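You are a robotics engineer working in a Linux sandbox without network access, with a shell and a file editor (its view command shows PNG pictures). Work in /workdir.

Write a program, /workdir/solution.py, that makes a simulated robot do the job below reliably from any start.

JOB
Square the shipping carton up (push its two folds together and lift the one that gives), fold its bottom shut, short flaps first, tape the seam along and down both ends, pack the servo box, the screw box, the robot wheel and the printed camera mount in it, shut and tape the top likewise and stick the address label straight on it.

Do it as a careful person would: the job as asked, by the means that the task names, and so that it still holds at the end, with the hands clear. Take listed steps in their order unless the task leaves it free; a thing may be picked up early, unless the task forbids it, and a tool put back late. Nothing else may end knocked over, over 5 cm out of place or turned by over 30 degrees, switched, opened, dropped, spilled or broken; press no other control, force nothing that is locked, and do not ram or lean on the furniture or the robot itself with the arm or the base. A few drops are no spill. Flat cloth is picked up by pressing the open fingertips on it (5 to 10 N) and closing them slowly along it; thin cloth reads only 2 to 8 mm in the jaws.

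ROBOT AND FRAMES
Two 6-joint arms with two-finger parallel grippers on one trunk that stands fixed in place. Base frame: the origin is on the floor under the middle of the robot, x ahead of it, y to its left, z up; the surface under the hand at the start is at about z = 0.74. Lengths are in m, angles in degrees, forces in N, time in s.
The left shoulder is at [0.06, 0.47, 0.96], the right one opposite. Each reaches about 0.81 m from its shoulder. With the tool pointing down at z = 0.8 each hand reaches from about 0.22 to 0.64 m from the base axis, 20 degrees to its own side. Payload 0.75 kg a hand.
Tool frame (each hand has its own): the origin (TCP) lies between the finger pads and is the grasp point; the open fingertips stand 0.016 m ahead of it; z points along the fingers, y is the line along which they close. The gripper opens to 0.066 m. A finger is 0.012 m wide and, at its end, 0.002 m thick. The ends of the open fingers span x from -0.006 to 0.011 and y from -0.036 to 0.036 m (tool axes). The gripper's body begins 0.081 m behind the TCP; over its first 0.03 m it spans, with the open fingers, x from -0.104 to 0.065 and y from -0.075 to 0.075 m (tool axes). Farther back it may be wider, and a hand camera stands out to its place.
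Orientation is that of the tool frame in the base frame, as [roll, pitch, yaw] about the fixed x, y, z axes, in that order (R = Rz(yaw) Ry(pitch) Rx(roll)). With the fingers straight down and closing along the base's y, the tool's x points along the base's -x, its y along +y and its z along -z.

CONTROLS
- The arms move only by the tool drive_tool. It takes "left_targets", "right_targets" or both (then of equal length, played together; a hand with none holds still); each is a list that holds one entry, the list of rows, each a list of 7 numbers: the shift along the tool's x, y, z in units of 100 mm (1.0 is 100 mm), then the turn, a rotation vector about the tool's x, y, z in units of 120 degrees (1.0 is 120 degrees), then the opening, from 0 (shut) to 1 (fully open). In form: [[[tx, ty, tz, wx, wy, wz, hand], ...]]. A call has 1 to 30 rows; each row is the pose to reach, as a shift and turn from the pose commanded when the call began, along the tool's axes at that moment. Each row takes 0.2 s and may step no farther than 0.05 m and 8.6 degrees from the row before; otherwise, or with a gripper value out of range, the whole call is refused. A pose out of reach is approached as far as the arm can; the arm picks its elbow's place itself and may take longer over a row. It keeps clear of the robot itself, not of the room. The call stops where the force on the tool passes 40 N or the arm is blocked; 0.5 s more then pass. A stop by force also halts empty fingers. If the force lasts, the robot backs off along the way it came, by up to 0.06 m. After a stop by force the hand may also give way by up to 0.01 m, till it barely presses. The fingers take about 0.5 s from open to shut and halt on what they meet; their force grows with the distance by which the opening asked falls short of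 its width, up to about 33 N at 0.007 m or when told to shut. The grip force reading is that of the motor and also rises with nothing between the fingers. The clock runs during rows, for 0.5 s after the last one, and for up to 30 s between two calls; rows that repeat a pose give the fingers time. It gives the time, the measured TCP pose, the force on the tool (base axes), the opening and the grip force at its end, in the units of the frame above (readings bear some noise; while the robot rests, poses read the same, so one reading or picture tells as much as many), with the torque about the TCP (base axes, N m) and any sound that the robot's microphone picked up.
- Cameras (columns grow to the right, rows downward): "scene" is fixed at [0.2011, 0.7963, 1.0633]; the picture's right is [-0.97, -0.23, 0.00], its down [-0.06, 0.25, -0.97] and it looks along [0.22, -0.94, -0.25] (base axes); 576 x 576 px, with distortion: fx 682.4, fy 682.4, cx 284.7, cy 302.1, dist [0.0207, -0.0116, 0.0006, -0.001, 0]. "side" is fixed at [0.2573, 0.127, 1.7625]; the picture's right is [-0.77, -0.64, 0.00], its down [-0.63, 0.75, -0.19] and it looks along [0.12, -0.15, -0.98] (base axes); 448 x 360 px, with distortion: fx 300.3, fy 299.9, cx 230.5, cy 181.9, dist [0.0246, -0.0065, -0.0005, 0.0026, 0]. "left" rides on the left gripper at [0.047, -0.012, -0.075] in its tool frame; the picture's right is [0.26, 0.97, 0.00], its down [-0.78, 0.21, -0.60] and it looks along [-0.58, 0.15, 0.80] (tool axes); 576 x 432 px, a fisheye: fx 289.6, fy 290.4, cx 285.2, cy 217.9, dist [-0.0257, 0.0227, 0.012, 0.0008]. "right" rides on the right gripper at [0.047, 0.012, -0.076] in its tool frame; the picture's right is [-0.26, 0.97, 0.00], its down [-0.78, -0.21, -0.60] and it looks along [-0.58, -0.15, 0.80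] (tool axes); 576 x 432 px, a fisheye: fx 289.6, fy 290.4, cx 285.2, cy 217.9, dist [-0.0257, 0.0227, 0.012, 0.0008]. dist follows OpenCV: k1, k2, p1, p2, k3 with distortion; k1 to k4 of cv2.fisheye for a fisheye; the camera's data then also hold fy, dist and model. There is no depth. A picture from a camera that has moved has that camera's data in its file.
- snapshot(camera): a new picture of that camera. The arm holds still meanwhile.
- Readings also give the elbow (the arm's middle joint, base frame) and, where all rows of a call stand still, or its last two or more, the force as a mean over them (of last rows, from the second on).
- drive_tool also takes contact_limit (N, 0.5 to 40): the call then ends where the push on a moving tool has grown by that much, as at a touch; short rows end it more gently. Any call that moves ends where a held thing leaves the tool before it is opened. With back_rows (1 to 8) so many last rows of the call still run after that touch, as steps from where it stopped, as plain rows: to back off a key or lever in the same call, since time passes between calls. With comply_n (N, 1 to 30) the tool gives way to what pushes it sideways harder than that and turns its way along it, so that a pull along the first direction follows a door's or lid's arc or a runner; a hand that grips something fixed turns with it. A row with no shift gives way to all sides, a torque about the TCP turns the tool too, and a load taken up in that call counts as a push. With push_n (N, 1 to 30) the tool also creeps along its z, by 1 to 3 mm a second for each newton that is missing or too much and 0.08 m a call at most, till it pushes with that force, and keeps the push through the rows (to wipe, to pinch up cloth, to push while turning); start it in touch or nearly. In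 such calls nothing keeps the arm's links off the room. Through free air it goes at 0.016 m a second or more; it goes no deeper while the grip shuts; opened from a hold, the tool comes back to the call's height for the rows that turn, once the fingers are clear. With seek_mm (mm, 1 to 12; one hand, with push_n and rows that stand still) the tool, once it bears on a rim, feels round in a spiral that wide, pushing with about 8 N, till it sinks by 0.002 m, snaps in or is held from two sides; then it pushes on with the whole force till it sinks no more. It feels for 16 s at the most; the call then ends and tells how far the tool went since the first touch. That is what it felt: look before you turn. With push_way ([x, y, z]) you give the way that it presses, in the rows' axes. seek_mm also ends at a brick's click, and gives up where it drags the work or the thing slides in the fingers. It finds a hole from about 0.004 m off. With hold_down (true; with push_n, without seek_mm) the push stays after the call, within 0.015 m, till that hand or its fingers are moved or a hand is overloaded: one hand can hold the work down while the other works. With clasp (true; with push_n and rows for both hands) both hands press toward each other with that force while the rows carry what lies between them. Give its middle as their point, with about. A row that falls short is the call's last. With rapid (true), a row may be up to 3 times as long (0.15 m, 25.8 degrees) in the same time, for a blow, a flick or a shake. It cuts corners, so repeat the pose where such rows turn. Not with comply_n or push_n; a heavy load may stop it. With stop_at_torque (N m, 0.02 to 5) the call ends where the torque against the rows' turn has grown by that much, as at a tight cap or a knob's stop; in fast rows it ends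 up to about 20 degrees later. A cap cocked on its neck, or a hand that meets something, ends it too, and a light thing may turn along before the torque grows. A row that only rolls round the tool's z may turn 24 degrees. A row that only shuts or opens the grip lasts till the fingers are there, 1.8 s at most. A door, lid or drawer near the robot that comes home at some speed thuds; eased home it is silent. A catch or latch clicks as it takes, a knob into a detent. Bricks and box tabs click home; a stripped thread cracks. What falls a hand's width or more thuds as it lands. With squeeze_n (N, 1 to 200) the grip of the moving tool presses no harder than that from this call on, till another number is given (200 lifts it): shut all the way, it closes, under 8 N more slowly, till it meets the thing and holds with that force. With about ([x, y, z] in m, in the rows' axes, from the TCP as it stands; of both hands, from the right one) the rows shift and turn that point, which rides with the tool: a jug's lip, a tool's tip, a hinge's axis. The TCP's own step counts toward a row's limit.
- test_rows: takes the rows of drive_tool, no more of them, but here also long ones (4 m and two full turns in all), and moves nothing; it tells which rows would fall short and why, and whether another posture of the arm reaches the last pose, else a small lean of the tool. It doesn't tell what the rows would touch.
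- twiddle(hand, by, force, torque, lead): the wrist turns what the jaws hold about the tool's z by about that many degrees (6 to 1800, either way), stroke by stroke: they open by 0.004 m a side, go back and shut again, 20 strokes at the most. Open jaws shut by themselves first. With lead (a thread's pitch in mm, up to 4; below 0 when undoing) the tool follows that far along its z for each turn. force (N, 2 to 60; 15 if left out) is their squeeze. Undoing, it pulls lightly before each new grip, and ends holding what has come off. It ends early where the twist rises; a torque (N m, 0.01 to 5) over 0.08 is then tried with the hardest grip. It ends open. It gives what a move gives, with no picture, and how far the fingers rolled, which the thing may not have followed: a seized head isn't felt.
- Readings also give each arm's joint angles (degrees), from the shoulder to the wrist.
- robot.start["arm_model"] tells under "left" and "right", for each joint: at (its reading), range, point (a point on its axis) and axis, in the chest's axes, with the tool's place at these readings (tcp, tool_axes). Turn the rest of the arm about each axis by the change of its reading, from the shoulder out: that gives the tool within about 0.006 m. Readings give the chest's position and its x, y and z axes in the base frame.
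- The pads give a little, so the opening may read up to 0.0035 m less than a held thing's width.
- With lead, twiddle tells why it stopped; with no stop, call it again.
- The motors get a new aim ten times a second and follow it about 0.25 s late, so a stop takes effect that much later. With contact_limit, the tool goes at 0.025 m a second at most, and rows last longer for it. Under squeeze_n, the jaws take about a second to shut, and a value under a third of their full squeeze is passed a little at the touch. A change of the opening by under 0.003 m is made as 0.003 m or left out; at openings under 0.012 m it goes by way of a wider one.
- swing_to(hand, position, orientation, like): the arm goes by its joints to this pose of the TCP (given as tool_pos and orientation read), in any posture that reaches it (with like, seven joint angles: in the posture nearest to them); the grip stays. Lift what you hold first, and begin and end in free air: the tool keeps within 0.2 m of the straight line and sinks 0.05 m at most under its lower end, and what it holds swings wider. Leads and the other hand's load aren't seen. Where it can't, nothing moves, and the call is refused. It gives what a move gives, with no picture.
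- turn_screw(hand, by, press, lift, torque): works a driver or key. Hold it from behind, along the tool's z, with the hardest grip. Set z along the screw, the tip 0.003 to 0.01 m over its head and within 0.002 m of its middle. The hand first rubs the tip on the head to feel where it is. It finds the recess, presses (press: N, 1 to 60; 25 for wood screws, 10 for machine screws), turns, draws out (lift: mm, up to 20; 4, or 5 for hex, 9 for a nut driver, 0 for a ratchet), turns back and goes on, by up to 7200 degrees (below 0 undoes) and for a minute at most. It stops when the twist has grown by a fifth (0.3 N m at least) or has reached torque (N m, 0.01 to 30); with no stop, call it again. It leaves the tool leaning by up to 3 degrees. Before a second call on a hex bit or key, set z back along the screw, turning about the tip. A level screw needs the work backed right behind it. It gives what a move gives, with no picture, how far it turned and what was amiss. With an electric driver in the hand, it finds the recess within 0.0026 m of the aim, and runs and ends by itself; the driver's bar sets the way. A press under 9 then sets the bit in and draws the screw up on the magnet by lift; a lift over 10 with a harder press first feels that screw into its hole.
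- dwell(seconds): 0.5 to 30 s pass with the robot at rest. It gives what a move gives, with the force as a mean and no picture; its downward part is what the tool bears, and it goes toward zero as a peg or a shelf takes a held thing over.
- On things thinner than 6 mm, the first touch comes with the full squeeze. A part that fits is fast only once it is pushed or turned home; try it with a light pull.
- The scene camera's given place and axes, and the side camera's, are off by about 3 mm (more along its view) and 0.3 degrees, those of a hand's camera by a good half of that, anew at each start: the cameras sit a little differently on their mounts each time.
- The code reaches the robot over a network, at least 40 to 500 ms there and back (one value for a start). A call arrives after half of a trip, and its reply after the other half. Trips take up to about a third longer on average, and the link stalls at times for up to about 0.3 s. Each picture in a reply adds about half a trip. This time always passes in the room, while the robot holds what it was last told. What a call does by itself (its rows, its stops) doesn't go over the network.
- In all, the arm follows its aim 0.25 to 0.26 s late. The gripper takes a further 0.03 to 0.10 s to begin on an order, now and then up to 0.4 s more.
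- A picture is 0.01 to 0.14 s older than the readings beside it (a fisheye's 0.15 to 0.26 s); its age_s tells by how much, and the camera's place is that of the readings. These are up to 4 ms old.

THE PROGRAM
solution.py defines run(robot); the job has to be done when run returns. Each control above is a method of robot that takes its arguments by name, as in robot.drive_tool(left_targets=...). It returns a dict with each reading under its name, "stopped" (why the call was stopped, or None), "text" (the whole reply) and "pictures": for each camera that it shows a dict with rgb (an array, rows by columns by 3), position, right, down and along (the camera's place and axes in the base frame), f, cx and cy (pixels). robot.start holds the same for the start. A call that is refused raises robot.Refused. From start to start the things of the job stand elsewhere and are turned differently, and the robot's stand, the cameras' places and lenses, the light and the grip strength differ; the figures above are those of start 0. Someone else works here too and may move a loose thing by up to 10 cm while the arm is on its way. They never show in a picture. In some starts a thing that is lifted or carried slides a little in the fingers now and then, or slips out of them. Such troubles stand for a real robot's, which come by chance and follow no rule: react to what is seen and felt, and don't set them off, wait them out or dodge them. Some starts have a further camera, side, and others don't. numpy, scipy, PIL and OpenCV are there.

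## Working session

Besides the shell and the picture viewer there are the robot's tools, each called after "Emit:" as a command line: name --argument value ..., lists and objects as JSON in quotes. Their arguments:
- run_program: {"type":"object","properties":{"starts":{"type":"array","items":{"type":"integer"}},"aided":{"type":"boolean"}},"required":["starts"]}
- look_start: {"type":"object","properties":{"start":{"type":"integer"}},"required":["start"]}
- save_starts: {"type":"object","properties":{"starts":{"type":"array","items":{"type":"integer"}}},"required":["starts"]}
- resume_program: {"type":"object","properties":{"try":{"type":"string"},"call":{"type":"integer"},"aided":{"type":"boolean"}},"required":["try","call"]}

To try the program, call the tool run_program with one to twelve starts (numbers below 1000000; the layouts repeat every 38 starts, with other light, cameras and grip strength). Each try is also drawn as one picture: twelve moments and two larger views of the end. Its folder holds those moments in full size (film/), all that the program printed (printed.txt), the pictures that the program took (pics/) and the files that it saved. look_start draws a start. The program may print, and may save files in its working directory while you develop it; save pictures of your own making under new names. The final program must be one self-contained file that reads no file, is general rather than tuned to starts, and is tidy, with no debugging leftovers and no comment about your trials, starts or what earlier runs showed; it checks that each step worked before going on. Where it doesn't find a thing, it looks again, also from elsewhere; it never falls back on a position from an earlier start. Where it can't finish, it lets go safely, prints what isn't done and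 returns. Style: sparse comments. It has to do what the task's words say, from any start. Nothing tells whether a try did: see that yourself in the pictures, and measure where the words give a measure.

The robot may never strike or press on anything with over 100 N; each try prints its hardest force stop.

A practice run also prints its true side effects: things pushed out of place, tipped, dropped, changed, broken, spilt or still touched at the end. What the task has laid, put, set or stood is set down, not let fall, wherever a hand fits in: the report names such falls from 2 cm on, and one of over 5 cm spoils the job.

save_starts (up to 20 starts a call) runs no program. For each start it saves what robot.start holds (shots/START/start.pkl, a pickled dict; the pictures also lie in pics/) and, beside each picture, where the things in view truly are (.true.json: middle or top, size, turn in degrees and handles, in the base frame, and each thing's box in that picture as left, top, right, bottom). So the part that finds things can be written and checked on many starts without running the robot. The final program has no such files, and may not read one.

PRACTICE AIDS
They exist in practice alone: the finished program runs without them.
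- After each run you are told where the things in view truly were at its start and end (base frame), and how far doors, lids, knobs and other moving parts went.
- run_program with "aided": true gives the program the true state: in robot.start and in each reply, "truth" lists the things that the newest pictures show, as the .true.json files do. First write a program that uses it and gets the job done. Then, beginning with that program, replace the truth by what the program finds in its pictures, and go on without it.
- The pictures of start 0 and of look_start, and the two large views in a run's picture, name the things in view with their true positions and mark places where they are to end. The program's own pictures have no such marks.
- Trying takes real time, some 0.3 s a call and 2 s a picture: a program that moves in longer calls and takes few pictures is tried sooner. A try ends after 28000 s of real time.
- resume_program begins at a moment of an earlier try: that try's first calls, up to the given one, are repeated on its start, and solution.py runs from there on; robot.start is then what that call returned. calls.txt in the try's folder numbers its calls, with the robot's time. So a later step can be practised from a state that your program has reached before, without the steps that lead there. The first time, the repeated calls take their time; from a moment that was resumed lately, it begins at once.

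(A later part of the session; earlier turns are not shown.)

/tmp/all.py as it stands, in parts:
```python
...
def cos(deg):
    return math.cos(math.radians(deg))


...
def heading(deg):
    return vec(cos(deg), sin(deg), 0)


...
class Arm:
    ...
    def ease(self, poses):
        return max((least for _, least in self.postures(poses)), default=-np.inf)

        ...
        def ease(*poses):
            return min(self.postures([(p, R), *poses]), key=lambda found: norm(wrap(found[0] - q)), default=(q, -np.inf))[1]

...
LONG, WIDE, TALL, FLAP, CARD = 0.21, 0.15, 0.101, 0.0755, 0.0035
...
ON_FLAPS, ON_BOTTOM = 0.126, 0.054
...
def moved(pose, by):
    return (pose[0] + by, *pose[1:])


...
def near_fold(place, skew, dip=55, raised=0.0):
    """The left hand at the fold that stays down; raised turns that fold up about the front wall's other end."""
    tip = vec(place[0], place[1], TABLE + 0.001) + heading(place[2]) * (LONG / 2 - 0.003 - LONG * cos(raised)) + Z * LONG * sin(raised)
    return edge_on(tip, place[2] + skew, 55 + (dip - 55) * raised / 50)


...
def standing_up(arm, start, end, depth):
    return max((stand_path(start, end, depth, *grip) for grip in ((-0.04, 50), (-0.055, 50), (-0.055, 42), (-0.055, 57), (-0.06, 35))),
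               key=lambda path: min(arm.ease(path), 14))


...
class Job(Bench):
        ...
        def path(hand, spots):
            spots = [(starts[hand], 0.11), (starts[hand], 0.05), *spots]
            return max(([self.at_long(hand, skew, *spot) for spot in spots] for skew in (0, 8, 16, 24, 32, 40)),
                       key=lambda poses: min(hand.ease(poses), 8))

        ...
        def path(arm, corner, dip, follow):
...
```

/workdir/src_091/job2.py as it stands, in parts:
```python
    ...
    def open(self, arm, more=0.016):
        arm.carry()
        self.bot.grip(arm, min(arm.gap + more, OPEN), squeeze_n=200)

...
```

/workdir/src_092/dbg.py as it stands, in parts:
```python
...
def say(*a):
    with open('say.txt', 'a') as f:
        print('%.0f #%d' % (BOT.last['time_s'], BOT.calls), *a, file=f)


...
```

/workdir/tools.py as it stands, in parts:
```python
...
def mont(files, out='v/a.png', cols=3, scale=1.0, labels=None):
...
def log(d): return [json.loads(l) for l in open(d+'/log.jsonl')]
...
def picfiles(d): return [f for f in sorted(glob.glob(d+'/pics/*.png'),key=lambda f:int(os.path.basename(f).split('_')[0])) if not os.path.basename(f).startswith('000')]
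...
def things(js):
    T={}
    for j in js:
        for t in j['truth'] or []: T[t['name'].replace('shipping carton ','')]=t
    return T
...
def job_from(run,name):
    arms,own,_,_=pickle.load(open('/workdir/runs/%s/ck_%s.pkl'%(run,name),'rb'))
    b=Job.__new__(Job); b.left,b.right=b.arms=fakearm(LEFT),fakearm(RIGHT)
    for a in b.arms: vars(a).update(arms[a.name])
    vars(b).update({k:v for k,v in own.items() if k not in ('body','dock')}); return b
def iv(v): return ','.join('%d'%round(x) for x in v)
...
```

```bash
cd /workdir && cat src/job1.py src/job2.py src/main.py
```

```text
# ------------------------------------------------------------------ the job

SURVEY = (((0.34, 0.10, 1.03, -25, 95), (0.32, -0.47, 1.05, 0, 95)), ((0.33, 0.24, 1.05, -10, 102), (0.36, -0.22, 1.06, 0, 104)),
          ((0.42, 0.14, 1.0, -90, 62), (0.42, -0.33, 1.0, 90, 66)), ((0.30, 0.12, 1.02, -10, 66), (0.30, -0.25, 1.02, 5, 68)))
FARTHER = (((0.33, 0.02, 1.02, -50, 80), (0.33, -0.58, 1.03, -20, 85)), ((0.42, 0.3, 1.03, -20, 85), (0.38, -0.1, 1.02, 40, 80)))
OVER_GUN = ((0.36, -0.22, 1.06, 0, 104), (0.42, -0.32, 1.02, -90, 62), (0.32, -0.44, 1.05, 0, 92), (0.36, -0.6, 1.04, -15, 88),
            (0.4, -0.66, 1.0, 70, 62))
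HIGH = 1.05


def posed(x, y, z, azimuth, dip):
    return vec(x, y, z), pointing(azimuth, dip)


class Bench:
    """Knows where the things lie, and moves the items and the flat carton about."""

    def __init__(self, robot):
        self.bot = Robot(robot)
        self.left, self.right = self.arms = self.bot.arms
        self.items, self.gun, self.label = {}, None, None
        self.tube = self.box = self.depth = None
        self.taped = self.shut = self.astray = False
        self.slid = 0.0

    @property
    def flat(self):
        return self.tube[:3]

    @property
    def dock(self):
        """Where the left hand lays an item for the right hand."""
        return vec(self.front + 0.05, (self.site if self.box is None else self.box)[1] + 0.18)

    @property
    def height(self):
        """The height at which the hands pass over the carton."""
        lying = 0.97 if self.tube is not None and self.tube[3] > 10 else 0.9
        return lying if self.box is None else max(lying, TABLE + self.depth + 0.18)

    def views(self, stations, arms=None):
        shots = []
        for station in stations:
            paths = {arm: [posed(x, y, max(z, self.height + 0.01), *way)] for arm, (x, y, z, *way) in zip(arms or self.arms, station)}
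            self.bot.travel(paths, 0, OPEN)
            shots += [self.bot.look(arm) for arm in paths]
        return shots

    def survey(self):
        every = []
        for stations in (SURVEY, FARTHER, SURVEY):
            every += self.views(stations)
            shots = {arm: [shot for shot in every if shot.arm is arm] for arm in self.arms}
            for arm in self.arms:
                arm.white = np.median([shot.white for shot in shots[arm]], 0)
                dark = np.max([shot.light for shot in shots[arm]], 0) < -0.6
                arm.fingers = cv2.dilate(dark.astype(np.float32), np.ones((5, 5)))
                for shot in shots[arm]:
                    shot.balance(arm.white)
                    shot.fingers = arm.fingers
            faults = calibrate(self.arms, shots)
            if faults is None:
                continue
            for arm, found in zip(self.arms, faults):
                arm.recalibrate(found)
            carton, label, gun = find_flat(every), find_label(every), find_gun(every)
            items = {name: find_item(every, name) for name in ITEMS}
            if not any(place is None for place in (carton, label, gun, *items.values())):
                self.tube, self.label, self.gun, self.items = np.r_[carton, 0], label, gun, items
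                self.front, self.end = find_rims(every)
                return self.choose_site()
        raise Failed('the carton, the items, the label and the tape gun were not all found')

    def fixtures(self):
        """The robot's stand, the feeder with its label and the tape gun."""
        return [solid(0, 0, 0, (0.36, 1.4, 0.1)),
                solid(*self.label, (0.122, 0.122, 0.078), 0.026), solid(*self.label, (*LABEL, 0.028), above=0.05),
                solid(*self.gun, (0.13, 0.03, 0.048), -0.09, -0.018), solid(*self.gun, (0.07, 0.104, 0.058), 0.036, 0.01),
                solid(*self.gun, (0.104, 0.07, 0.058), 0.036, 0.01), solid(*self.gun, (0.07, 0.06, 0.058), 0.12, -0.033)]

    def loose(self, but=None):
        return [solid(*place, ITEMS[name][1]) for name, place in self.items.items() if name != but]

    def watch(self, target, arms=None, wide=1.0):
        """Pictures of a spot from both sides."""
        paths = {}
        for arm in arms or self.arms:
            azimuth = bearing(target - shoulder(arm.side))
            options = [(target - wide * far * slant(heading(azimuth + k), dip), pointing(azimuth + k, dip + 10))
                       for dip in (62, 52, 42, 72, 32) for k in (0, -20, 20) for far in (0.24, 0.3)]
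            paths[arm] = [next((pose for pose in options if arm.ease([pose]) > 12 and pose[0][2] > target[2] + 0.15),
                               max(options, key=lambda pose: arm.ease([pose])))]
        self.bot.travel(paths, self.height, OPEN)
        return [self.bot.look(arm) for arm in paths]

    def rest(self, *arms):
        poses = {arm: posed(0.3, 0.36 * arm.side, HIGH, -25 * arm.side, 85) for arm in arms}
        paths = {arm: [pose] for arm, pose in poses.items() if norm(arm.goal[0] - pose[0]) > 0.02}
        if paths:
            self.bot.travel(paths, HIGH, OPEN)

    def other(self, arm):
        return self.right if arm is self.left else self.left

    def follow(self, paths, step, gain=0.5):
        """Goes from pose to pose, correcting on the way; gives up where a hand is held up."""
        for poses in zip(*paths.values()):
            self.bot.move({arm: [pose] for arm, pose in zip(paths, poses)}, step=step, insist=1)
            if min(arm.short[2] for arm in paths) < -0.03:
                return
            for arm in paths:
                arm.correct(gain)

    def withdraw(self, paths):
        """Takes the strain off the hands at the first pose of their paths before they go on, so that nothing comes along."""
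        for arm in paths:
            arm.trim = np.zeros(6)
        self.bot.move({arm: path[:1] for arm, path in paths.items()}, step=0.02, insist=1)
        self.bot.settle(*paths, within=0.005, tries=1)
        self.bot.move({arm: path[1:] for arm, path in paths.items()}, step=0.025, insist=1)

    def choose_site(self):
        """Where the carton is to stand: in reach of both hands, with room to be turned."""
        def cost(p):
            return abs(p[1] + 0.14) + abs(p[0] - 0.35) + 5 * max(0, 0.15 - clearance(p[None], self.fixtures()))
        spots = grid((min(self.front + 0.1, 0.39), 0.45), (-0.25, -0.09), 0.005).reshape(-1, 3)
        self.site = np.r_[min(spots, key=cost)[:2], -82]

    def opening(self, place, slack=1.0):
        """How the left hand leans if the carton can be opened and stood up from this place, else None."""
        solids = self.fixtures()
        spread = flat_print(place)
        if spread[:, 0].max() > max(0.59, flat_print(self.flat)[:, 0].max()) or place[0] < self.front + 0.075 * slack:
            return None
        fars = [far_fold(place, square) for square in (0, 45, 90)]
        back = 0.015 * heading(place[2])
        if min(clearance(spread, solids), clearance(spread + 0.06 * Z, solids) - 0.004) < 0.01 * slack - 0.004:
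            return None
        if clearance(hand_points(fars + [moved(fars[0], back)], 0), solids) < 0.012 * slack:
            return None
        if self.right.ease(fars) < 16 * slack:
            return None
        if any(clearance(footprint(*(place + (self.site - place) * t), 0.22, 0.252 - 0.07 * t), solids) < 0.012 * slack for t in (0.3, 0.6)):
            return None
        for skew in sorted((0, -12, -24), key=lambda skew: -min(self.left.ease([near_fold(place, skew)]), 19)) + [12]:
            low = near_fold(place, skew)
            if self.left.ease([low]) > 14 * slack and clearance(hand_points([low, moved(low, -back)], 0), solids) > 0.015 * slack:
                for dip in (55, 45, 35):
                    if self.left.ease([near_fold(place, skew, dip, raised) for raised in (0, 25, 52)]) > 10 * slack:
                        return (skew, dip) if self.left.ease(standing_up(self.left, place, self.site, ON_FLAPS)) > 7 * slack else None
        return None

    def choose_flat(self):
        """The place nearest to where the flat carton lies from which it can be opened."""
        if self.opening(self.flat, 0.8):
            return self.flat
        places = [vec(x, y, yaw) for x in np.arange(0.3, 0.47, 0.015) for y in np.arange(-0.27, 0.03, 0.015) for yaw in range(-115, -59, 5)]
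        places.sort(key=lambda place: norm((place - self.flat) * (1, 1, 0.003)))
        for slack in (1.3, 1.0, 0.8, 0.6):
            for place in places:
                if self.opening(place, slack):
                    return place
        raise Failed('there is no room to open the carton')

    def body(self):
        if self.box is None:
            return solid(*self.flat, (0.366, 0.252, 0.01), WIDE / 2)
        near, far = 0.082 - FLAP * np.sin(np.radians(np.minimum(self.box[4::2], 0)))
        return solid(*self.box[:3], (0.222, near + far, 0.18), 0, (far - near) / 2)

    def obstacles(self, but=None):
        return self.fixtures() + self.loose(but) + [self.body()]

    def grade(self, arm, poses, opening, solids):
        """One where the arm is at ease in these poses and the hand well clear, below zero where they are impossible."""
        ease = arm.ease(poses) / 12
        return min(ease, clearance(hand_points(poses, opening), solids) / 0.012 - 0.2, 1) if ease > 0 else -1

    def plan_shift(self, arm, name, targets):
        """The grade, grip and target with which an item is moved best."""
        best, around_it = (-1, None, None), self.obstacles(name)
        for grasp in grasps(name):
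            pose, lean = holding(self.items[name], grasp), abs(grasp[1] - 90) / 200 + 0.3 * (grasp[2] > 0.055)
            first = self.grade(arm, [hover(pose), pose], OPEN, around_it)
            for k, target in enumerate(targets):
                if first - lean - k / 500 <= max(best[0], 0):
                    break
                pose = holding(target, grasp)
                second = self.grade(arm, [hover(pose), pose], grasp[2] + 0.012, around_it)
                best = max(best, (min(first, second) - lean - k / 500, grasp, target), key=lambda plan: plan[0])
        return best

    def search(self, name):
        for wide in (1.0, 1.3):
            place = find_item(self.watch(vec(*self.items[name][:2], TABLE), wide=wide), name, around(self.items[name], 0.2 * wide))
            if place is not None:
                break
        else:
            place = find_item(self.views(SURVEY + FARTHER), name, WHOLE_TOP)
        if place is None:
            raise Failed('the %s is not to be found' % name)
        self.items[name] = place
        self.rest(*self.arms)

    def descend(self, arm, pose):
        """Lowers the open hand over a thing; False, with the hand raised again, if a finger lands on it."""
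        for by in (0.014, 0.006, 0):
            if not self.bot.move({arm: [hover(pose, by)]}, step=0.02) or arm.pose[0][2] > hover(pose, by)[0][2] + 0.009:
                self.bot.move({arm: [hover(pose, 0.06)]}, insist=1)
                return False
        self.bot.settle(arm, within=0.003, tries=1)
        return True

    def pick(self, arm, name, grasp):
        """Looks again while it comes closer and lifts the item; False if that is not where it was or does not come along."""
        pose = holding(self.items[name], grasp)
        self.rest(self.other(arm))
        self.bot.travel({arm: [hover(pose), pose]}, self.height, OPEN)
        for _ in range(2):
            place = find_item([self.bot.look(arm)], name, around(self.items[name]))
            if place is None or norm((place - self.items[name])[:2]) > 0.02:
                self.search(name)
                return False
            turned = 0 if name == 'robot wheel' else wrap(place[2] - self.items[name][2], 180)
            self.items[name] = np.r_[place[:2], self.items[name][2] + turned]
            pose = holding(self.items[name], grasp)
            if abs(turned) > 18 or arm.ease([hover(pose), pose]) < 1:
                return False
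            self.bot.move({arm: [hover(pose, 0.04)]})
            self.bot.settle(arm)
        if not self.descend(arm, pose):
            return False
        self.bot.grip(arm, 0, squeeze_n=10)
        if not 0.015 < arm.gap < 0.062:
            self.release(arm, pose, OPEN)
            return False
        arm.carry(arm.gap, pose)
        self.bot.move({arm: [moved(pose, 0.04 * Z)]}, step=0.02)
        return True

    def loosen(self, arm, more=0.016):
        arm.carry()
        self.bot.grip(arm, min(arm.gap + more, OPEN), squeeze_n=200)

    def release(self, arm, pose, more=0.016):
        arm.carry()
        self.bot.move({arm: [pose]}, step=0.02)
        self.loosen(arm, more)
        self.bot.move({arm: [moved(pose, 0.03 * Z), moved(pose, 0.08 * Z)]}, step=0.03)

    def put_down(self, arm, pose, height):
        self.bot.travel({arm: [moved(pose, 0.02 * Z), pose]}, height)
        self.bot.settle(arm)
        self.release(arm, pose)

    def shift(self, arm, name, grasp, target):
        """Moves an item to another place on the table; False if it has to be tried again."""
        if not self.pick(arm, name, grasp):
            return False
        pose = holding(target, grasp)
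        way = np.linspace(arm.goal[0], pose[0], 12) * (1, 1, 0) + (TABLE + 0.04) * Z
        clear = clearance(way, self.fixtures()[1:] + [self.body()] * (self.box is not None)) > 0.1
        self.put_down(arm, pose, 0.82 if clear else self.height)
        self.items[name] = target
        return True

    def nudge(self, name):
        """Pushes an item that no hand can take to where one can."""
        place, solids, plans = self.items[name], self.obstacles(name), []
        spot = vec(*place[:2], TABLE + 0.009)
        for way in map(heading, range(0, 360, 20)):
            end = spot + 0.06 * way
            there = np.r_[end[:2], place[2]]
            if clearance(np.array([(spot + end) / 2, end]), solids) < 0.03 or end[0] < self.front + 0.04 or end[1] > self.end - 0.04:
                continue
            gain = 0.1 * self.handy(name, there) + 0.05 * self.graspable(self.right, name, there, solids) - norm(end[:2] - self.dock)
            for arm, dip in itertools.product(self.arms, (75, 60, 48, 38)):
                azimuth = bearing(spot - shoulder(arm.side))
                back = 0.05 + max(0, -way @ heading(azimuth)) * 0.035 * cos(dip) / sin(dip)
                path = [edge_on(tip, azimuth, dip, azimuth - 90 * arm.side) for tip in (spot - back * way, spot, end - 0.03 * way)]
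                grade = self.grade(arm, [moved(path[0], k * Z) for k in (0.06, 0.03)] + path, 0, solids)
                plans += [(min(grade, 0.7) / 4 + gain, arm, path)] * int(grade > 0.2)
        if not plans:
            raise Failed('the %s is out of reach' % name)
        _, arm, path = max(plans, key=lambda plan: plan[0])
        self.rest(self.other(arm))
        self.bot.travel({arm: [moved(path[0], 0.04 * Z)] + path}, self.height, 0)
        self.bot.settle(arm)
        self.bot.move({arm: [moved(path[0], 0.015 * Z)]}, step=0.012)
        if arm.short[2] > -0.009:
            self.bot.move({arm: path + [moved(path[-1], 0.06 * Z)]}, step=0.012)
        self.search(name)

    def standing_room(self):
        return solid(*self.site, (0.25, 0.22, 0.18))

    def graspable(self, arm, name, place, solids):
        return any(self.grade(arm, [hover(pose), pose], OPEN, solids) > 0.4
                   for grasp in grasps(name) for pose in [holding(place, grasp)])

    def handy(self, name, place):
        """Whether the left hand can still fetch an item from a place when the carton stands."""
        return self.graspable(self.left, name, place, self.fixtures() + [self.standing_room()])

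    def see_label(self):
        for wide in (1.0, 1.3, 1.0, 1.15):
            before, found = self.label, find_label(self.watch(vec(*self.label[:2], LABEL_Z), [self.left], wide), around(self.label, 0.16))
            if found is not None:
                self.label = found
                if norm((found - before) * (1, 1, 0.002)) < 0.012:
                    return
        raise Failed('the label is not on its feeder')

    def slide_feeder(self, by):
        """Pushes the label feeder to its left, or back, with an open hand."""
        arm, way = self.right if by > 0 else self.left, heading(self.label[2] + 90) * np.sign(by)
        wall = vec(*self.label[:2], TABLE + 0.03) + 0.026 * heading(self.label[2]) - 0.064 * way
        steps = ((-0.018, 0.08, 0), (-0.018, 0, 0), (0, 0, 6), (abs(by) / 2, 0, 19), (abs(by), 0, 19),
                 (abs(by) - 0.015, 0, 0), (abs(by) - 0.015, 0.08, 0))
        leans = (frame(slant(heading(bearing(way) + skew), dip), y=np.cross(Z, way)) for dip in (60, 70, 50) for skew in (0, 25, -25))
        path = max(([(*by_tip(wall + k * way + up * Z, R), OPEN, force * way) for k, up, force in steps] for R in leans),
                   key=lambda path: min(arm.ease(path), 14))
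        self.rest(self.other(arm))
        self.bot.travel({arm: path}, self.height, OPEN)
        self.bot.settle(arm)
        self.follow({arm: path[1:-2]}, 0.012, 0.3)
        self.withdraw({arm: path[-2:]})
        self.rest(arm)

    def clear_site(self):
        """Where the label feeder leaves the carton no room, it is slid aside for the time being."""
        for _ in range(4):
            if self.site[1] > -0.175 + 0.015 * bool(self.slid):
                return
            by, before = -0.145 - self.site[1], self.label
            self.clear(footprint(*before[:2], before[2] + 90, 0.15 + by, 0.18, by / 2), footprint(self.dock[0], -0.03, 0, 0.2, 0.2))
            self.slide_feeder(by)
            self.see_label()
            self.slid += (self.label - before)[:2] @ heading(before[2] + 90)[:2]
            self.choose_site()

    def make_room(self, goal, way):
        """Clears the places where the carton or the hands have to go."""
        lean = self.opening(goal, 0.6)
        low = near_fold(goal, *lean)
        ring = [self.site[:2] + r * heading(k)[:2] for r in (0.08, 0.15) for k in range(0, 360, 12)]
        busy = np.concatenate(
            [flat_print(place) for place in way[1:] + [goal] * (len(way) > 1)]
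            + [footprint(*(goal + (self.site - goal) * t), 0.24, 0.26) for t in (0.3, 0.6)]
            + [hand_points([low, moved(low, -0.03 * heading(goal[2]))], 0) - 0.015 * Z, np.c_[ring, np.full(len(ring), TABLE)]])
        self.clear(busy, footprint(*self.dock, 0, 0.1, 0.1))

    def clear(self, busy, spare):
        """Moves the items that touch the busy points, or would be hard to fetch later, if possible not onto the spare ones."""
        taken = np.r_[busy, flat_print(self.flat)]
        for _ in range(14):
            names = [name for name, place in self.items.items() if clearance(busy, [solid(*place, ITEMS[name][1])]) < 0.015
                     or clearance(vec(*place[:2], TABLE)[None], [self.body()]) < 0.01 or not self.handy(name, place)]
            if not names:
                return
            for arms, avoid in ((self.arms, np.r_[taken, spare]), (self.arms, taken), ([self.right], flat_print(self.flat))):
                plans = [(*self.plan_shift(arm, name, self.parking(arm, name, avoid)), arm, name) for arm in arms for name in names]
                grade, grasp, target, arm, name = max(
                    plans, key=lambda plan: min(plan[0], 0.3) + plan[0] / 100 + plan[3].side / 20 * (plan[0] > 0))
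                if grade > 0:
                    self.shift(arm, name, grasp, target)
                    break
            else:
                self.nudge(names[0])
        raise Failed('the items could not be moved out of the way')

    def parking(self, arm, name, spare):
        """Free places for an item, the roomiest and nearest first, each with several turns."""
        others, spots = self.fixtures() + self.loose(name) + [self.standing_room()], []
        for p in grid((self.front + 0.05, 0.6), (-0.1, self.end - 0.045), 0.02).reshape(-1, 3):
            rooms = clearance(p[None], others) - 0.035, np.linalg.norm(spare - p, axis=1).min() - 0.04
            far, left = (norm((p - shoulder(side))[:2]) for side in (arm.side, LEFT))
            if rooms[0] > 0.012 and rooms[1] > -0.02 and 0.22 < min(far, left) and max(far - 0.04, left) < 0.6:
                spots.append((0.2 * norm(p[:2] - self.items[name][:2]) + max(0, far - 0.52, left - 0.52) - min(*rooms, 0.04), *p[:2]))
        places = (vec(x, y, yaw) for _, x, y in sorted(spots)[:30] for yaw in range(0, 360, 30))
        free = (place for place in places if clearance(spare, [solid(*place, ITEMS[name][1])]) > 0.016 and self.handy(name, place))
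        return list(itertools.islice(free, 48))

    def see_flat(self, guess):
        centre = vec(guess[0], guess[1], TABLE) + WIDE / 2 * heading(guess[2])
        for wide in (1.1, 1.3):
            shots = self.watch(centre, wide=wide)
            fit = best_fit(shots, lying, (guess, spot_flat(shots)), PLACE)
            if fit.share > 0.6:
                self.tube = np.r_[fit.x, 0]
                return
        raise Failed('the flat carton is not to be seen')

    def plan_drag(self, goal):
        """The flat carton's way and the hands' paths. One hand alone either slides it by its middle or turns it by its end."""
        def room(place):
            return min(clearance(flat_print(place), self.fixtures()), 0.02)

        def press(arm, way, spots):
            paths = (pressing(arm.side, way, spot, dip) for dip in (88, 78, 70, 62) for spot in spots)
            return next((path for path in paths if self.grade(arm, [moved(path[0], 0.06 * Z)] + path[::3], OPEN, self.fixtures()) > 0.7), None)

        shares, change = np.linspace(0, 1, 7), goal - self.flat
        way = max(([self.flat + change * (t, t, t ** lead) for t in shares] for lead in (1, 2, 0.5)), key=lambda way: min(map(room, way[2:])))
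        paths = {self.left: press(self.left, way, ((-0.06, 0), (-0.06, -0.05), (-0.07, -0.08))),
                 self.right: press(self.right, way, ((0.21, 0), (0.19, -0.04), (0.19, 0.04)))}
        if None not in paths.values():
            return way, paths
        plans, middle, end = [], ((0.075, 0), (0.1, 0), (0.13, 0)), ((0.24, 0), (0.22, 0))
        for part, spots in ((change * (1, 1, 0), middle), (change * (1, 0, 0), middle), (change * (0, 0, 1), end)):
            places = (self.flat + part * t for t in shares)
            way = list(itertools.takewhile(lambda place: room(place) > min(0.008, room(self.flat) - 0.002), places))
            path = len(way) > 1 and press(self.right, way, spots)
            plans += [(way, {self.right: path})] * bool(path)
        if not plans:
            raise Failed('the flat carton is out of reach')
        return min(plans, key=lambda plan: norm((plan[0][-1] - goal) * (1, 1, 0.003)))

    def drag(self, paths):
        """Presses on the flat carton and slides it."""
        if self.left not in paths:
            self.rest(self.left)
        self.bot.travel({arm: [moved(path[0], 0.02 * Z)] + path for arm, path in paths.items()}, self.height, OPEN)
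        self.bot.move({arm: [path[0], (None, None, None, -9 * Z)] + [(*pose, None, 4.5 * unit(pose[0] - before[0]) - 9 * Z)
                                                                for before, pose in zip(path, path[1:])]
                       for arm, path in paths.items()}, step=0.012, spin=4, insist=2)
        self.bot.settle(*paths, within=0.005, tries=1)
        self.bot.move({arm: [(*arm.pose, None, FREE), moved(arm.pose, 0.05 * Z)] for arm in paths}, step=0.025, insist=1)

    def lay_out(self):
        """Makes room and brings the flat carton to where both hands can open it."""
        self.clear_site()
        for _ in range(8):
            before, goal = self.flat, self.choose_flat()
            way, paths = ([goal], None) if (goal == before).all() else self.plan_drag(goal)
            self.make_room(goal, way)
            self.see_flat(before)
            if norm((self.flat - before) * (1, 1, 0.003)) < 0.02:
                if paths:
                    self.drag(paths)
                    self.see_flat(way[-1])
                if norm((self.flat - goal) * (1, 1, 0.003)) < 0.02 and self.opening(self.flat, 0.6):
                    return
        raise Failed('the flat carton could not be brought within reach')


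def run(robot):
    job = Job(robot)
    steps = [('finding the things', job.survey), ('squaring the carton up', job.square_up),
             ('standing it bottom up', lambda: job.stand(ON_FLAPS)), ('folding the bottom', job.fold), ('taping the bottom', job.seal),
             ('laying it over', job.tip_over), ('standing it upright', lambda: job.stand(ON_BOTTOM)),
             *[('packing the ' + name, functools.partial(job.pack, name)) for name in ITEMS],
             ('folding the top', job.fold), ('taping the top', job.seal), ('sticking the label on', job.stick_label),
             ('putting the label feeder back', job.return_feeder)]
    troubles = []
    while steps and len(troubles) < 6:
        try:
            if troubles:
                job.let_go()
                job.review()
            steps[0][1]()
            steps, troubles = steps[1:], []
        except Exception as trouble:
            troubles.append(trouble)
    try:
        job.let_go()
    except Exception as trouble:
        print('The hands may not be clear:', trouble)
    if steps:
        print('Not done: %s (%s)' % (', '.join(name for name, _ in steps), troubles[0]))
```

```bash
cd /workdir && grep -h "bend" runs/08[2-9]*/say.txt runs/09*/say.txt 2>/dev/null | grep -v bend_long | cut -c1-120 | head -8; for d in runs/08[2478]_* runs/090_* runs/094_*; do echo -n "$(basename $d): "; grep -E " bend " $d/say.txt | sed -E 's/.*bend //' | tr '\n' '|' | cut -c1-150; echo; done | head -64; cat src/dbg.py | head -120
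```

```text
106 #65 bend
123 #67 bend
120 #70 bend
178 #106 bend
114 #86 bend
167 #123 bend
91 #66 bend
176 #120 bend
082_start15: 
082_start23: 
082_start25: 
082_start26: 
082_start27: 
082_start28: 
082_start29: 
082_start31: 
082_start32: 
082_start33: 
082_start34: 
082_start35: 
084_start10: 
084_start16: 
084_start18: 
084_start22: 
084_start36: 
084_start61: 
084_start64: 
084_start66: 
084_start67: 
084_start71: 
084_start72: 
084_start8: 
087_start100: 
087_start102: 
087_start109: 
087_start30: 
087_start76: 
087_start77: 
087_start78: 
087_start79: 
087_start80: 
087_start81: 
087_start84: 
087_start86: 
088_start114: 
088_start118: 
088_start122: 
088_start124: 
088_start132: 
088_start135: 
088_start138: 
088_start140: 
088_start142: 
088_start144: 
090_start158: 
090_start159: 
090_start161: 
090_start163: 
090_start164: 
090_start165: 
090_start166: 
090_start169: 
090_start171: 
090_start172: 
090_start176: 
090_start178: 
094_start218: 
094_start219: 


import json as _json, pickle as _pickle, os as _os, time as _time
np.set_printoptions(precision=4, suppress=True, linewidth=200)
_init, _take = Robot.__init__, Robot.take


class _Api:
    def __init__(self, robot, bot):
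        self._r, self._bot = robot, bot

    def __getattr__(self, name):
        return getattr(self._r, name)

    def snapshot(self, camera):
        reply = self._r.snapshot(camera=camera)
        _note(self._bot, reply)
        return reply


def _note(self, reply):
    self.last.update({k: v for k, v in reply.items() if k != 'pictures'})
    self.calls += 1
    with open('log.jsonl', 'a') as f:
        f.write(_json.dumps({'n': self.calls, 't': self.last['time_s'], 'heard': self.heard.strip(), 'stopped': reply.get('stopped'), 'truth': reply.get('truth'), 'pic': list(reply.get('pictures') or ()),
                             'white': {a.name: list(map(float, a.white)) for a in self.arms if a.white is not None}, 'tag': getattr(self, 'tag', ''),
                             **{a.name: {'angles': a.angles.tolist(), 'faults': a.faults.tolist(), 'aim': a.aim.tolist(), 'short': a.short.tolist(), 'gap': a.gap, 'force': a.force.tolist(), 'grip': self.last[a.name + '_gripper_force']} for a in self.arms}}) + '\n')


def _start(self, robot):
    self.last, self.calls = {k: v for k, v in robot.start.items() if k != 'pictures'}, 0
    _init(self, robot)
    self.api = _Api(robot, self)
    self.loud = 0
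    global BOT
    BOT = self


def _keep(self, reply):
    r = _take(self, reply)
    _note(self, reply)
    if reply.get('stopped'): say('STOP', str(reply['stopped'])[:90])
    elif re.search('reach|short|clear', reply['text']): say('SHORT', *[l[:200] for l in reply['text'].split('\n') if re.search('reach|short|clear', l)])
    return r


Robot.__init__, Robot.take = _start, _keep


def truth(cams=()):
    for c in cams:
        BOT.api.snapshot(camera=c)
    return {t['name'].replace('shipping carton ', ''): t for t in BOT.last.get('truth') or []}


def say(*a):
    with open('say.txt', 'a') as f:
        print('%.0f #%d' % (BOT.last['time_s'], BOT.calls), *a, file=f)


def mm(v):
    return (np.asarray(v) * 1000).round().astype(int)


def mark(job, name):
    arms = {a.name: dict(vars(a)) for a in job.arms}
    own = {k: v for k, v in vars(job).items() if k not in ('bot', 'left', 'right', 'arms', 'held')}
    _pickle.dump((arms, own, BOT.calls, BOT.last), open('ck_%s.pkl' % name, 'wb'))
    say('MARK', name)


def restore(job, path):
    arms, own, BOT.calls, BOT.last = _pickle.load(open(path, 'rb'))
    for a in job.arms:
        vars(a).update(arms[a.name])
    for a in job.arms:
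        vars(a).setdefault('width', 0.0); vars(a).setdefault('origin', None)
    if 'taped' not in own:
        name = path.split('ck_')[1][:-4]
        own = {k: v for k, v in own.items() if k not in ('flat', 'height', 'body')}
        own['taped'] = name not in ('survey', 'square', 'stood', 'folded')
        own['box' if name in ('survey', 'square', 'tipped') else 'tube'] = None
    own.setdefault('shut', False); own.pop('dock', 0); vars(job).update(own)


def state():
    T = truth()
    c = T.get('shipping carton')
    return (c and '(%s %.0f)' % (iv(np.array(c['centre']) * 1000), c['yaw']), ' '.join('%s=%.0f' % (''.join(w[0] for w in k.split()), t['now']) for k, t in sorted(T.items()) if 'now' in t and abs(t['now']) > 1.5 and k not in ('back wall', 'right wall')))


def hands(tag=''):
    c, parts = state()
    say(tag, *('%s %s F %s g%.0f' % (a.name[0], iv(a.short * 1000), iv(a.force), a.gap * 1000) for a in getattr(BOT, 'moved', BOT.arms)[-1 if BOT.loud == 1 else 0:]),
        *((c, parts) if (c, parts) != getattr(BOT, 'said', 0) else ()), BOT.heard.strip()[7:])
    BOT.said = c, parts


def iv(v):
    return ','.join('%d' % round(x) for x in v)
```

```bash
cd /workdir && ls runs/093_start218 runs/093_start218/film | head -40; head -c 1500 runs/093_start218/calls.txt; wc -l runs/093_start218/calls.txt; ls runs/093_start218/pics | wc -l; cat runs/093_start218/printed.txt
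```

```text
runs/093_start218:
calls.txt
film
film.png
pics
printed.txt
solution.py

runs/093_start218/film:
00_0s.png
01_25s.png
02_43s.png
03_67s.png
04_86s.png
05_111s.png
06_133s.png
07_171s.png
08_206s.png
09_259s.png
10_311s.png
11_379s.png
1 0.8 s drive_tool
2 1.6 s swing_to
3 2.4 s drive_tool
4 3.2 s swing_to
5 5.8 s drive_tool
6 6.0 s snapshot
7 6.1 s snapshot
8 8.6 s drive_tool
9 8.6 s snapshot
10 8.8 s snapshot
11 13.4 s drive_tool
12 13.5 s snapshot
13 13.6 s snapshot
14 18.9 s drive_tool
15 19.0 s snapshot
16 19.1 s snapshot
17 25.3 s drive_tool
18 31.1 s drive_tool
19 31.2 s snapshot
20 32.5 s drive_tool
21 32.6 s snapshot
22 33.5 s drive_tool
23 34.3 s drive_tool
24 35.1 s drive_tool
25 36.1 s drive_tool
26 37.2 s drive_tool
27 38.9 s drive_tool
28 38.9 s snapshot
29 40.2 s drive_tool
30 41.0 s drive_tool
31 41.8 s drive_tool
32 41.9 s snapshot
33 42.8 s drive_tool
34 43.8 s drive_tool
35 44.5 s drive_tool
36 45.3 s drive_tool
37 47.5 s drive_tool
38 48.5 s drive_tool
39 53.7 s drive_tool
40 58.7 s drive_tool
41 59.5 s drive_tool
42 60.7 s drive_tool
43 61.9 s drive_tool
44 67.4 s drive_tool
45 67.5 s snapshot
46 68.6 s drive_tool
47 69.4 s drive_tool
48 69.5 s snapshot
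49 70.4 s drive_tool
50 71.4 s drive_tool
51 72.2 s drive_tool
52 73.0 s drive_tool
53 74.6 s drive_tool
54 75.6 s drive_tool
55 79.6 s drive_tool
56 83.6 s drive_tool
57 84.3 s drive_tool
58 85.5 s drive_tool
59 86.7 s drive_tool
60 87.9 s drive_tool
61 89.9 s swing_to
62 91.9 s drive_tool
63 92.0 s snapshot
64 92.1 s snapshot
65 96.2 s drive_tool
66 98.8 s drive_tool
67 102.8 s drive_tool
68 103.6 s drive_tool
69 105.2 s drive_tool
70 108.9 s drive_tool
71 108.9 s snapshot
72 109.1 s snapshot
73 110.6 s drive_tool
74 110.7 s snapshot
7269 runs/093_start218/calls.txt
196
Not done: squaring the carton up, standing it bottom up, folding the bottom, taping the bottom, laying it over, standing it upright, packing the servo box, packing the screw box, packing the robot wheel, packing the camera mount, folding the top, taping the top, sticking the label on, putting the label feeder back (the left hand cannot reach [ 0.49 -0.05  0.77])
```

```bash
cd /workdir && cat > t48.py <<'EOF'
from tools import *
import sys
for d in sorted(sum((glob.glob(p) for p in sys.argv[1:]),[])):
    if not os.path.exists(d+'/say.txt'): continue
    L=[l.split() for l in open(d+'/say.txt')]; J=log(d)
    ends=[int(w[1][1:]) for w in L if len(w)==3 and w[2]=='bend']
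    st=[int(w[1][1:]) for w in L if len(w)>3 and w[2]=='MARK' and w[3]=='stood']
    out=[]
    for e in ends:
        T=things([j for j in J if j['n']<=e+4]); T0=things([j for j in J if j['n']<=e-18])
        c,c0=T['shipping carton'],T0['shipping carton']
        out.append('%.0f (%s->%s)'%(T['left wall']['now'],iv(np.r_[np.array(c0['centre'][:2])*1000,c0['yaw']]),iv(np.r_[np.array(c['centre'][:2])*1000,c['yaw']])))
    if st: out.append('stood %.0f'%things([j for j in J if j['n']<=st[0]])['left wall']['now'])
    print(d[5:],*out)
EOF
python3 t48.py 'runs/08[478]*' 'runs/090*' 'runs/094*'; sed -n 70,135p runs/093_start218/calls.txt | tr '\n' ';'
```

```text
084_start10 81 (372,-186,-91->379,-195,-92) stood 81
084_start16 78 (375,-164,-93->387,-156,-95) stood 78
084_start18 84 (382,-193,-67->385,-190,-67) stood 87
084_start22 78 (428,-134,-90->434,-131,-90) stood 77
084_start36 2 (381,-190,-92->374,-159,-92) 77 (349,-166,-89->356,-160,-91) stood 79
084_start61 78 (413,-60,-85->418,-52,-86) stood 76
084_start64 77 (454,-79,-80->460,-72,-80) stood 74
084_start66 82 (431,-134,-80->438,-129,-79) stood 81
084_start67 2 (437,-91,-90->434,-94,-89) 80 (434,-93,-89->438,-89,-88) stood 78
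084_start71 77 (392,-150,-94->400,-143,-95) stood 78
084_start72 78 (391,-102,-84->397,-95,-84) stood 78
084_start8 2 (408,-184,-89->410,-182,-89) 80 (410,-179,-90->424,-177,-92) stood 80
087_start100
087_start102 77 (456,-79,-80->460,-73,-80) stood 78
087_start109 77 (389,-149,-94->401,-141,-95) stood 78
087_start30 78 (366,-182,-92->377,-176,-94) stood 78
087_start76 79 (370,-93,-95->376,-86,-96) stood 78
087_start77 79 (392,-43,-77->395,-34,-78) stood 79
087_start78 85 (356,-209,-87->366,-208,-87) stood 86
087_start79 77 (442,-74,-99->454,-67,-101) stood 79
087_start80 2 (408,-2,-94->434,-15,-82) 80 (390,-18,-89->395,-12,-87) stood 79
087_start81 83 (351,-98,-64->354,-98,-64) stood 82
087_start84 79 (410,-147,-88->419,-142,-89) stood 78
087_start86 2 (372,-190,-90->373,-188,-91) 2 (373,-188,-91->374,-187,-91) 78 (373,-183,-91->384,-181,-94) stood 78
088_start114 2 (372,-98,-94->371,-94,-95) 78 (371,-89,-95->379,-84,-96) stood 79
088_start118 78 (409,-2,-95->415,3,-94) stood 78
088_start122 2 (412,-148,-89->412,-144,-89) 79 (412,-140,-90->419,-137,-91) stood 78
088_start124 78 (375,-186,-92->377,-179,-91) stood 78
088_start132 83 (351,-205,-75->358,-204,-76) stood 86
088_start135 79 (375,-168,-92->386,-167,-95) stood 78
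088_start138
088_start140 77 (472,-88,-89->477,-83,-89) stood 78
088_start142 84 (405,-166,-79->411,-159,-79) stood 84
088_start144 2 (366,-184,-91->366,-184,-91) 86 (366,-180,-92->371,-185,-90) stood 86
090_start158 78 (440,-85,-94->444,-80,-93) stood 79
090_start159 79 (369,-133,-91->381,-125,-92) stood 78
090_start161 76 (385,-148,-94->398,-141,-95) stood 78
090_start163 85 (403,-83,-69->409,-83,-70) stood 84
090_start164 77 (407,-146,-90->414,-140,-89) stood 78
090_start165 77 (412,-131,-96->419,-123,-96) stood 79
090_start166 79 (329,-18,-84->331,-5,-85) stood 78
090_start169 2 (405,-155,-80->405,-154,-80) 84 (404,-152,-80->413,-147,-81) stood 84
090_start171 82 (378,-149,-71->390,-144,-74) stood 81
090_start172 2 (384,-168,-83->385,-165,-83) 79 (384,-162,-83->394,-159,-85) stood 78
090_start176 82 (354,-221,-77->364,-217,-79) stood 83
090_start178 79 (475,-88,-90->480,-83,-90) stood 79
094_start218 79 (430,-132,-80->436,-126,-79) stood 79
094_start219 78 (437,-91,-90->444,-88,-91) stood 79
70 108.9 s drive_tool;71 108.9 s snapshot;72 109.1 s snapshot;73 110.6 s drive_tool;74 110.7 s snapshot;75 110.8 s snapshot;76 113.4 s drive_tool;77 116.4 s drive_tool;78 117.2 s drive_tool;79 118.8 s drive_tool;80 121.0 s drive_tool;81 121.1 s snapshot;82 121.2 s snapshot;83 126.2 s drive_tool;84 127.0 s drive_tool;85 127.8 s drive_tool;86 129.3 s drive_tool;87 130.1 s drive_tool;88 130.9 s drive_tool;89 131.7 s drive_tool;90 132.5 s drive_tool;91 133.5 s drive_tool;92 134.2 s drive_tool;93 135.1 s drive_tool;94 135.9 s drive_tool;95 136.7 s drive_tool;96 137.5 s drive_tool;97 138.3 s drive_tool;98 139.1 s drive_tool;99 139.9 s drive_tool;100 140.7 s drive_tool;101 141.6 s drive_tool;102 142.4 s drive_tool;103 143.4 s drive_tool;104 144.4 s drive_tool;105 145.4 s drive_tool;106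 146.6 s drive_tool;107 148.0 s drive_tool;108 149.2 s drive_tool;109 150.4 s drive_tool;110 154.8 s drive_tool;111 161.3 s dwell;112 164.8 s drive_tool;113 167.6 s drive_tool;114 171.4 s drive_tool;115 171.5 s snapshot;116 171.6 s snapshot;117 172.7 s drive_tool;118 173.7 s drive_tool;119 175.0 s drive_tool;120 175.8 s drive_tool;121 176.8 s drive_tool;122 178.2 s drive_tool;123 180.0 s drive_tool;124 183.0 s drive_tool;125 185.6 s drive_tool;126 185.7 s snapshot;127 185.8 s snapshot;128 188.3 s drive_tool;129 188.4 s snapshot;130 188.5 s snapshot;131 193.2 s drive_tool;132 193.2 s snapshot;133 193.3 s snapshot;134 198.4 s drive_tool;135 198.5 s snapshot;
```

```bash
cd /workdir && cat > t49.py <<'EOF'
from tools import *
b=job_from('094_start218','survey')
print(b.site,b.front,b.tube)
for tube in ([0.462,-0.175,-103,72.6],[0.436,-0.126,-79,79],[0.47,-0.2,-110,70],[0.47,-0.2,-60,70],[0.5,-0.1,-110,70],[0.35,-0.25,-110,70],[0.35,-0.25,-60,70]):
    t=np.array(tube); u=heading(t[2])
    path=standing_up(b.left,t+np.r_[(WIDE*cos(t[3])*u)[:2],0,0],b.site,ON_FLAPS)
    before=moved(path[0],-0.042*heading(t[2]+90))
    print(tube,'%.1f %.1f'%(b.left.ease(path),b.left.ease([moved(before,0.03*Z),before]+path)),[round(b.left.ease([near_fold(t,s)])) for s in (24,12,0,-12,-24,-36,-48)])
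EOF
python3 t49.py; python3 -c "
from tools import *
d='runs/093_start218'
f=[x for x in picfiles(d)]
print([os.path.basename(x) for x in f[20:40]])
mont([d+'/film/06_133s.png',d+'/film/07_171s.png',d+'/film/08_206s.png'],'v/a.png',3,0.6)
"
```

```text
[  0.38  -0.14 -82.  ] 0.28 [  0.4987  -0.2223 -80.4221   0.    ]
['100_left.png', '101_right.png', '140_left.png', '141_right.png', '152_left.png', '153_right.png', '155_left.png', '156_right.png', '159_left.png', '160_right.png', '162_left.png', '163_right.png', '165_left.png', '166_right.png', '169_left.png', '170_right.png', '172_left.png', '173_right.png', '184_left.png', '185_right.png']Traceback (most recent call last):
  File "/workdir/t49.py", line 8, in <module>
    print(tube,'%.1f %.1f'%(b.left.ease(path),b.left.ease([moved(before,0.03*Z),before]+path)),[round(b.left.ease([near_fold(t,s)])) for s in (24,12,0,-12,-24,-36,-48)])
                                                                                                ~~~~~^^^^^^^^^^^^^^^^^^^^^^^^^^^^^^^
OverflowError: cannot convert float infinity to integer
```

View /workdir/v/a.png

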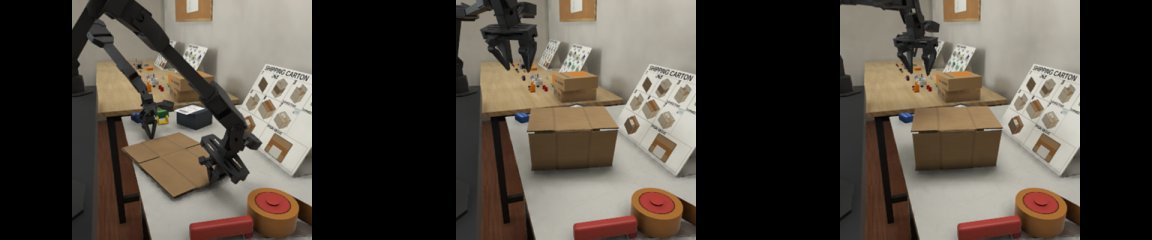

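```bash
cd /workdir && sed -i 's/\[round(b.left.ease(\[near_fold(t,s)\]))/[round(max(-99,b.left.ease([near_fold(t,s)])))/' t49.py && python3 t49.py; cat src/job6.py | head -150
```

```text
[  0.38  -0.14 -82.  ] 0.28 [  0.4987  -0.2223 -80.4221   0.    ]
[0.462, -0.175, -103, 72.6] 12.3 12.3 [2, -5, -99, -99, -99, -99, -99]
[0.436, -0.126, -79, 79] 13.1 13.1 [7, 11, 20, 18, 14, 9, 2]
[0.47, -0.2, -110, 70] 7.7 7.7 [-99, -99, -99, -99, -99, -99, -99]
[0.47, -0.2, -60, 70] -inf -inf [7, 9, 9, 8, 6, 1, -99]
[0.5, -0.1, -110, 70] 9.6 9.6 [2, -10, -99, -99, -99, -99, -99]
[0.35, -0.25, -110, 70] 13.1 13.1 [-1, -99, -99, -99, -99, -99, -99]
[0.35, -0.25, -60, 70] -inf -inf [-2, 1, 11, 11, 10, 7, 3]

    def cage(self, by, shift):
        """Paths on which the open hands, each astride one of two opposite upright edges, turn the carton and shift it."""
        def path(arm, corner, dip, follow):
            poses, home = [], 120 if arm is self.left else -100
            turning = [(0.003, 0, t) for t in np.linspace(0, 1, 7)]
            for out, up, t in [(0.021, 0.06, 0), (0.021, 0.016, 0), *turning, (0.025, 0, 1), (0.025, 0.06, 1)]:
                yaw = self.box[2] + by * t
                away = yaw + corner
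                tip = top + t * shift + turn(Z, yaw) @ (np.sign(heading(corner)) * (0.1085, 0.0785, 0)) + (out - 0.033) * heading(away)
                lean = away + np.clip((1 - follow) * wrap(home - away), -32, 32)
                poses.append(by_tip(tip + (up - 0.035) * Z, frame(slant(-heading(lean), dip), y=heading(away - 90))))
            return poses

        top, plans = self.rim()[0], []
        for corner in (45, 135, 225, 315):
            if abs(wrap(self.box[2] + by / 2 + corner - 120)) < 65:
                best = {arm: max(((self.grade(arm, poses, OPEN, self.fixtures()), poses) for dip in dips for follow in (1, 0.6, 0.2)
                                  for poses in [path(arm, corner + 90 - 90 * arm.side, dip, follow)]), key=lambda plan: plan[0])
                        for arm, dips in ((self.left, (55, 63, 47)), (self.right, (68, 76, 60)))}
                plans.append((min(grade for grade, _ in best.values()), {arm: poses for arm, (_, poses) in best.items()}))
        return max(plans, key=lambda plan: plan[0])

    def turn_box(self, yaw, about=False):
        """Turns the standing carton to a direction, or by half a turn more, and brings it back to the site."""
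        for _ in range(8):
            by, shift = yaw - 180 * about - self.box[2], flat(self.site - self.box[:3])
            if abs(by) < 6 and norm(shift) < 0.022:
                self.box[2] += 180 * about
                return
            for strokes in (1, 2, 3, 4):
                grade, paths = self.cage(by / strokes, shift)
                if grade > 0.6 and abs(by) < 100 * strokes:
                    break
            self.bot.travel(paths, self.height, OPEN)
            self.bot.settle(*self.arms, within=0.004, tries=1)
            self.bot.move({arm: path[1:2] for arm, path in paths.items()}, step=0.015)
            if min(arm.short[2] for arm in self.arms) > -0.012:
                self.follow({arm: path[2:-2] for arm, path in paths.items()}, 0.014, 0.3)
                self.withdraw({arm: path[-2:] for arm, path in paths.items()})
            guess = self.box + np.r_[shift[:2], by / strokes, np.zeros(5)]
            self.see_box(guess, (guess + self.box) / 2, self.box)
        raise Failed('the carton could not be turned')

    def tip_over(self):
        """Clasps the end walls by their upper near corners and lays the carton on its far wall, the open end towards the robot."""
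        def at(arm, spot, roll, force=0.0, out=0.0):
            way = u * arm.side
            spot = spot - (0.108 + out) * way
            p, R, gap = by_pad(spot, bearing(way), 55, OPEN)
            return spot + turn(u, -roll) @ (p - spot), turn(u, -roll) @ R, gap, force * way

        if self.tube is not None:
            return
        self.turn_box(-83)
        top, u, w = self.rim()
        corner = top - 0.06 * w - 0.02 * Z
        edge = flat(top) + (self.front + 0.025 + 0.105 * abs(u[0]) - top[0]) / w[0] * w + TABLE * Z
        reach = math.hypot(0.138, corner[2] - TABLE)
        arc = [(edge + reach * (sin(a) * w + cos(a) * Z), roll) for a, roll in ((6, 17), (16, 15), (26, 9), (36, 3), (44, -2), (50, -4))]
        lifted, hanging, end = (corner + 0.045 * Z, -17), (edge + (reach + 0.008) * Z, 16), arc[-1][0]
        self.bot.travel({arm: [at(arm, corner + 0.04 * Z, -20, 0, 0.02)] + [at(arm, *spot) for spot in [(corner, -20), hanging] + arc]
                         for arm in self.arms}, self.height, OPEN)
        self.bot.move({arm: [at(arm, corner, -20, 0, 0.015)] for arm in self.arms})
        self.bot.settle(*self.arms)
        self.tube = np.r_[(edge + (ON_FLAPS + 0.015) * w)[:2], self.box[2], 90]
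        self.bot.move({arm: [at(arm, corner, -20, force) for force in (0, 4, 8, 8)] for arm in self.arms}, step=0.008)
        for _ in range(3):
            for spot, roll in [lifted, hanging] + arc:
                went = self.bot.move({arm: [at(arm, spot, roll, 8)] for arm in self.arms}, step=0.01)
                if not went or max(arm.short[2] for arm in self.arms) < -0.011:
                    lifted = vec(*spot[:2], hanging[0][2] + 0.008), 16  # its lower edge came down too far out
                    break
            else:
                break
        self.bot.move({arm: [at(arm, end, -4), at(arm, end, -4, 0, 0.022), (), at(arm, end + 0.06 * Z, 0, 0, 0.027)]
                       for arm in self.arms}, step=0.015)
        self.see_carton()
        if self.tube is None:
            raise Failed('the carton did not tip over')

    def stowing(self, name, height=0.0):
        """The right hand with an item over its place in the carton, leaning so that it keeps off the flaps."""
        (top, u, w), (along, side) = self.rim(), SLOTS[name]
        end = np.sign(along)
        R = turn(w, -6 * end) @ turn(u, 13 * side) @ pointing(bearing(-end * u), 90)
        along = np.interp(height, (0.035, 0.05), (along, end * min(abs(along), 0.03)))
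        return flat(top) + along * u + 0.032 * side * w + (TABLE + 0.038 + height) * Z, R

    def lower(self, name):
        """Brings the held item down into the carton; False if something is in the way."""
        arm = self.right
        for height in (0.09, 0.075, 0.062, 0.05, 0.035, 0.018, 0):
            self.bot.move({arm: [self.stowing(name, height)]}, step=0.02)
            if arm.pose[0][2] > self.stowing(name, height)[0][2] + 0.012:
                return False
            self.bot.settle(arm, within=0.003, tries=int(height in (0.09, 0.035)))
        return True

    def upright_grip(self, name, place, solids):
        """The grade of the right hand's best grip from straight above, across the item's narrow side, and that grip."""
        grips = [grasp for grasp in grasps(name) if grasp[1] == 90 and (grasp[0] % 180 == 0 or name in ROUND_ABOUT)]
        return max((self.grade(self.right, [holding(place, grasp), hover(holding(place, grasp))], OPEN, solids), grasp)
                   for grasp in grips)

    def convey(self, name):
        """Brings an item to the dock, within the right hand's reach, or first clears the dock of other items or of the carton."""
        spots = [np.r_[self.dock + (dx, dy), yaw] for dy in (0, -0.015, 0.015) for dx in (0, 0.03, 0.06, -0.012) for yaw in range(0, 360, 30)]
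        if self.box[1] > -0.155 and all(self.upright_grip(name, spot, [self.body()])[0] < 0.35 for spot in spots):
            self.site[1] = -0.166
            return self.centre(0)
        solids = self.obstacles(name)
        spots = [spot for spot in spots if clearance(footprint(*spot, *ITEMS[name][1][:2]), solids) > 0.01]
        grades = [self.upright_grip(name, spot, solids)[0] for spot in spots]
        spots = [spot for spot, grade in zip(spots, grades) if grade > max(0.6 * max(grades), 0.1)]
        if not spots:
            name = min(self.items, key=lambda other: norm(self.items[other][:2] - self.dock) + (other == name))
            spots = self.parking(self.left, name, footprint(*self.dock, 0, 0.2, 0.1))
        grade, grasp, target, arm = max(((*self.plan_shift(arm, name, spots), arm) for arm in self.arms), key=lambda plan: plan[0])
        if grade <= 0:
            return self.nudge(name)
        self.shift(arm, name, grasp, target)

    def stow(self, name):
        arm, (grade, grasp) = self.right, self.upright_grip(name, self.items[name], self.obstacles(name))
        if grade <= 0 or not self.pick(arm, name, grasp):
            return
        self.bot.travel({arm: [self.stowing(name, 0.16), self.stowing(name)]}, self.height)
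        if self.lower(name):
            self.loosen(arm, 0.013)
        above = arm.pose[0][2] - self.stowing(name)[0][2]
        self.bot.move({arm: [self.stowing(name, height) for height in (0.035, 0.05, 0.16) if height > above]}, step=0.025, insist=1)
        if arm.width:
            self.put_down(arm, arm.origin, self.height)
        self.see_box(self.box)

    def stowed(self, name):
        """Whether an item shows on the carton's floor, seen from straight above."""
        self.rest(self.left)
        self.bot.travel({self.right: [self.stowing(name, 0.2)]}, self.height, OPEN)
        place, score = spot_item([self.bot.look(self.right)], name, around(self.box, 0.11))
        top, u, w = self.rim()
        return score > 0.15 and (np.abs((place - top)[:2] @ np.c_[u, w][:2]) < (LONG / 2, WIDE / 2)).all()

    def pack(self, name):
        for _ in range(7):
            self.spread()
            if self.stowed(name):
                del self.items[name]
                return None if self.items else self.choose_site()
```

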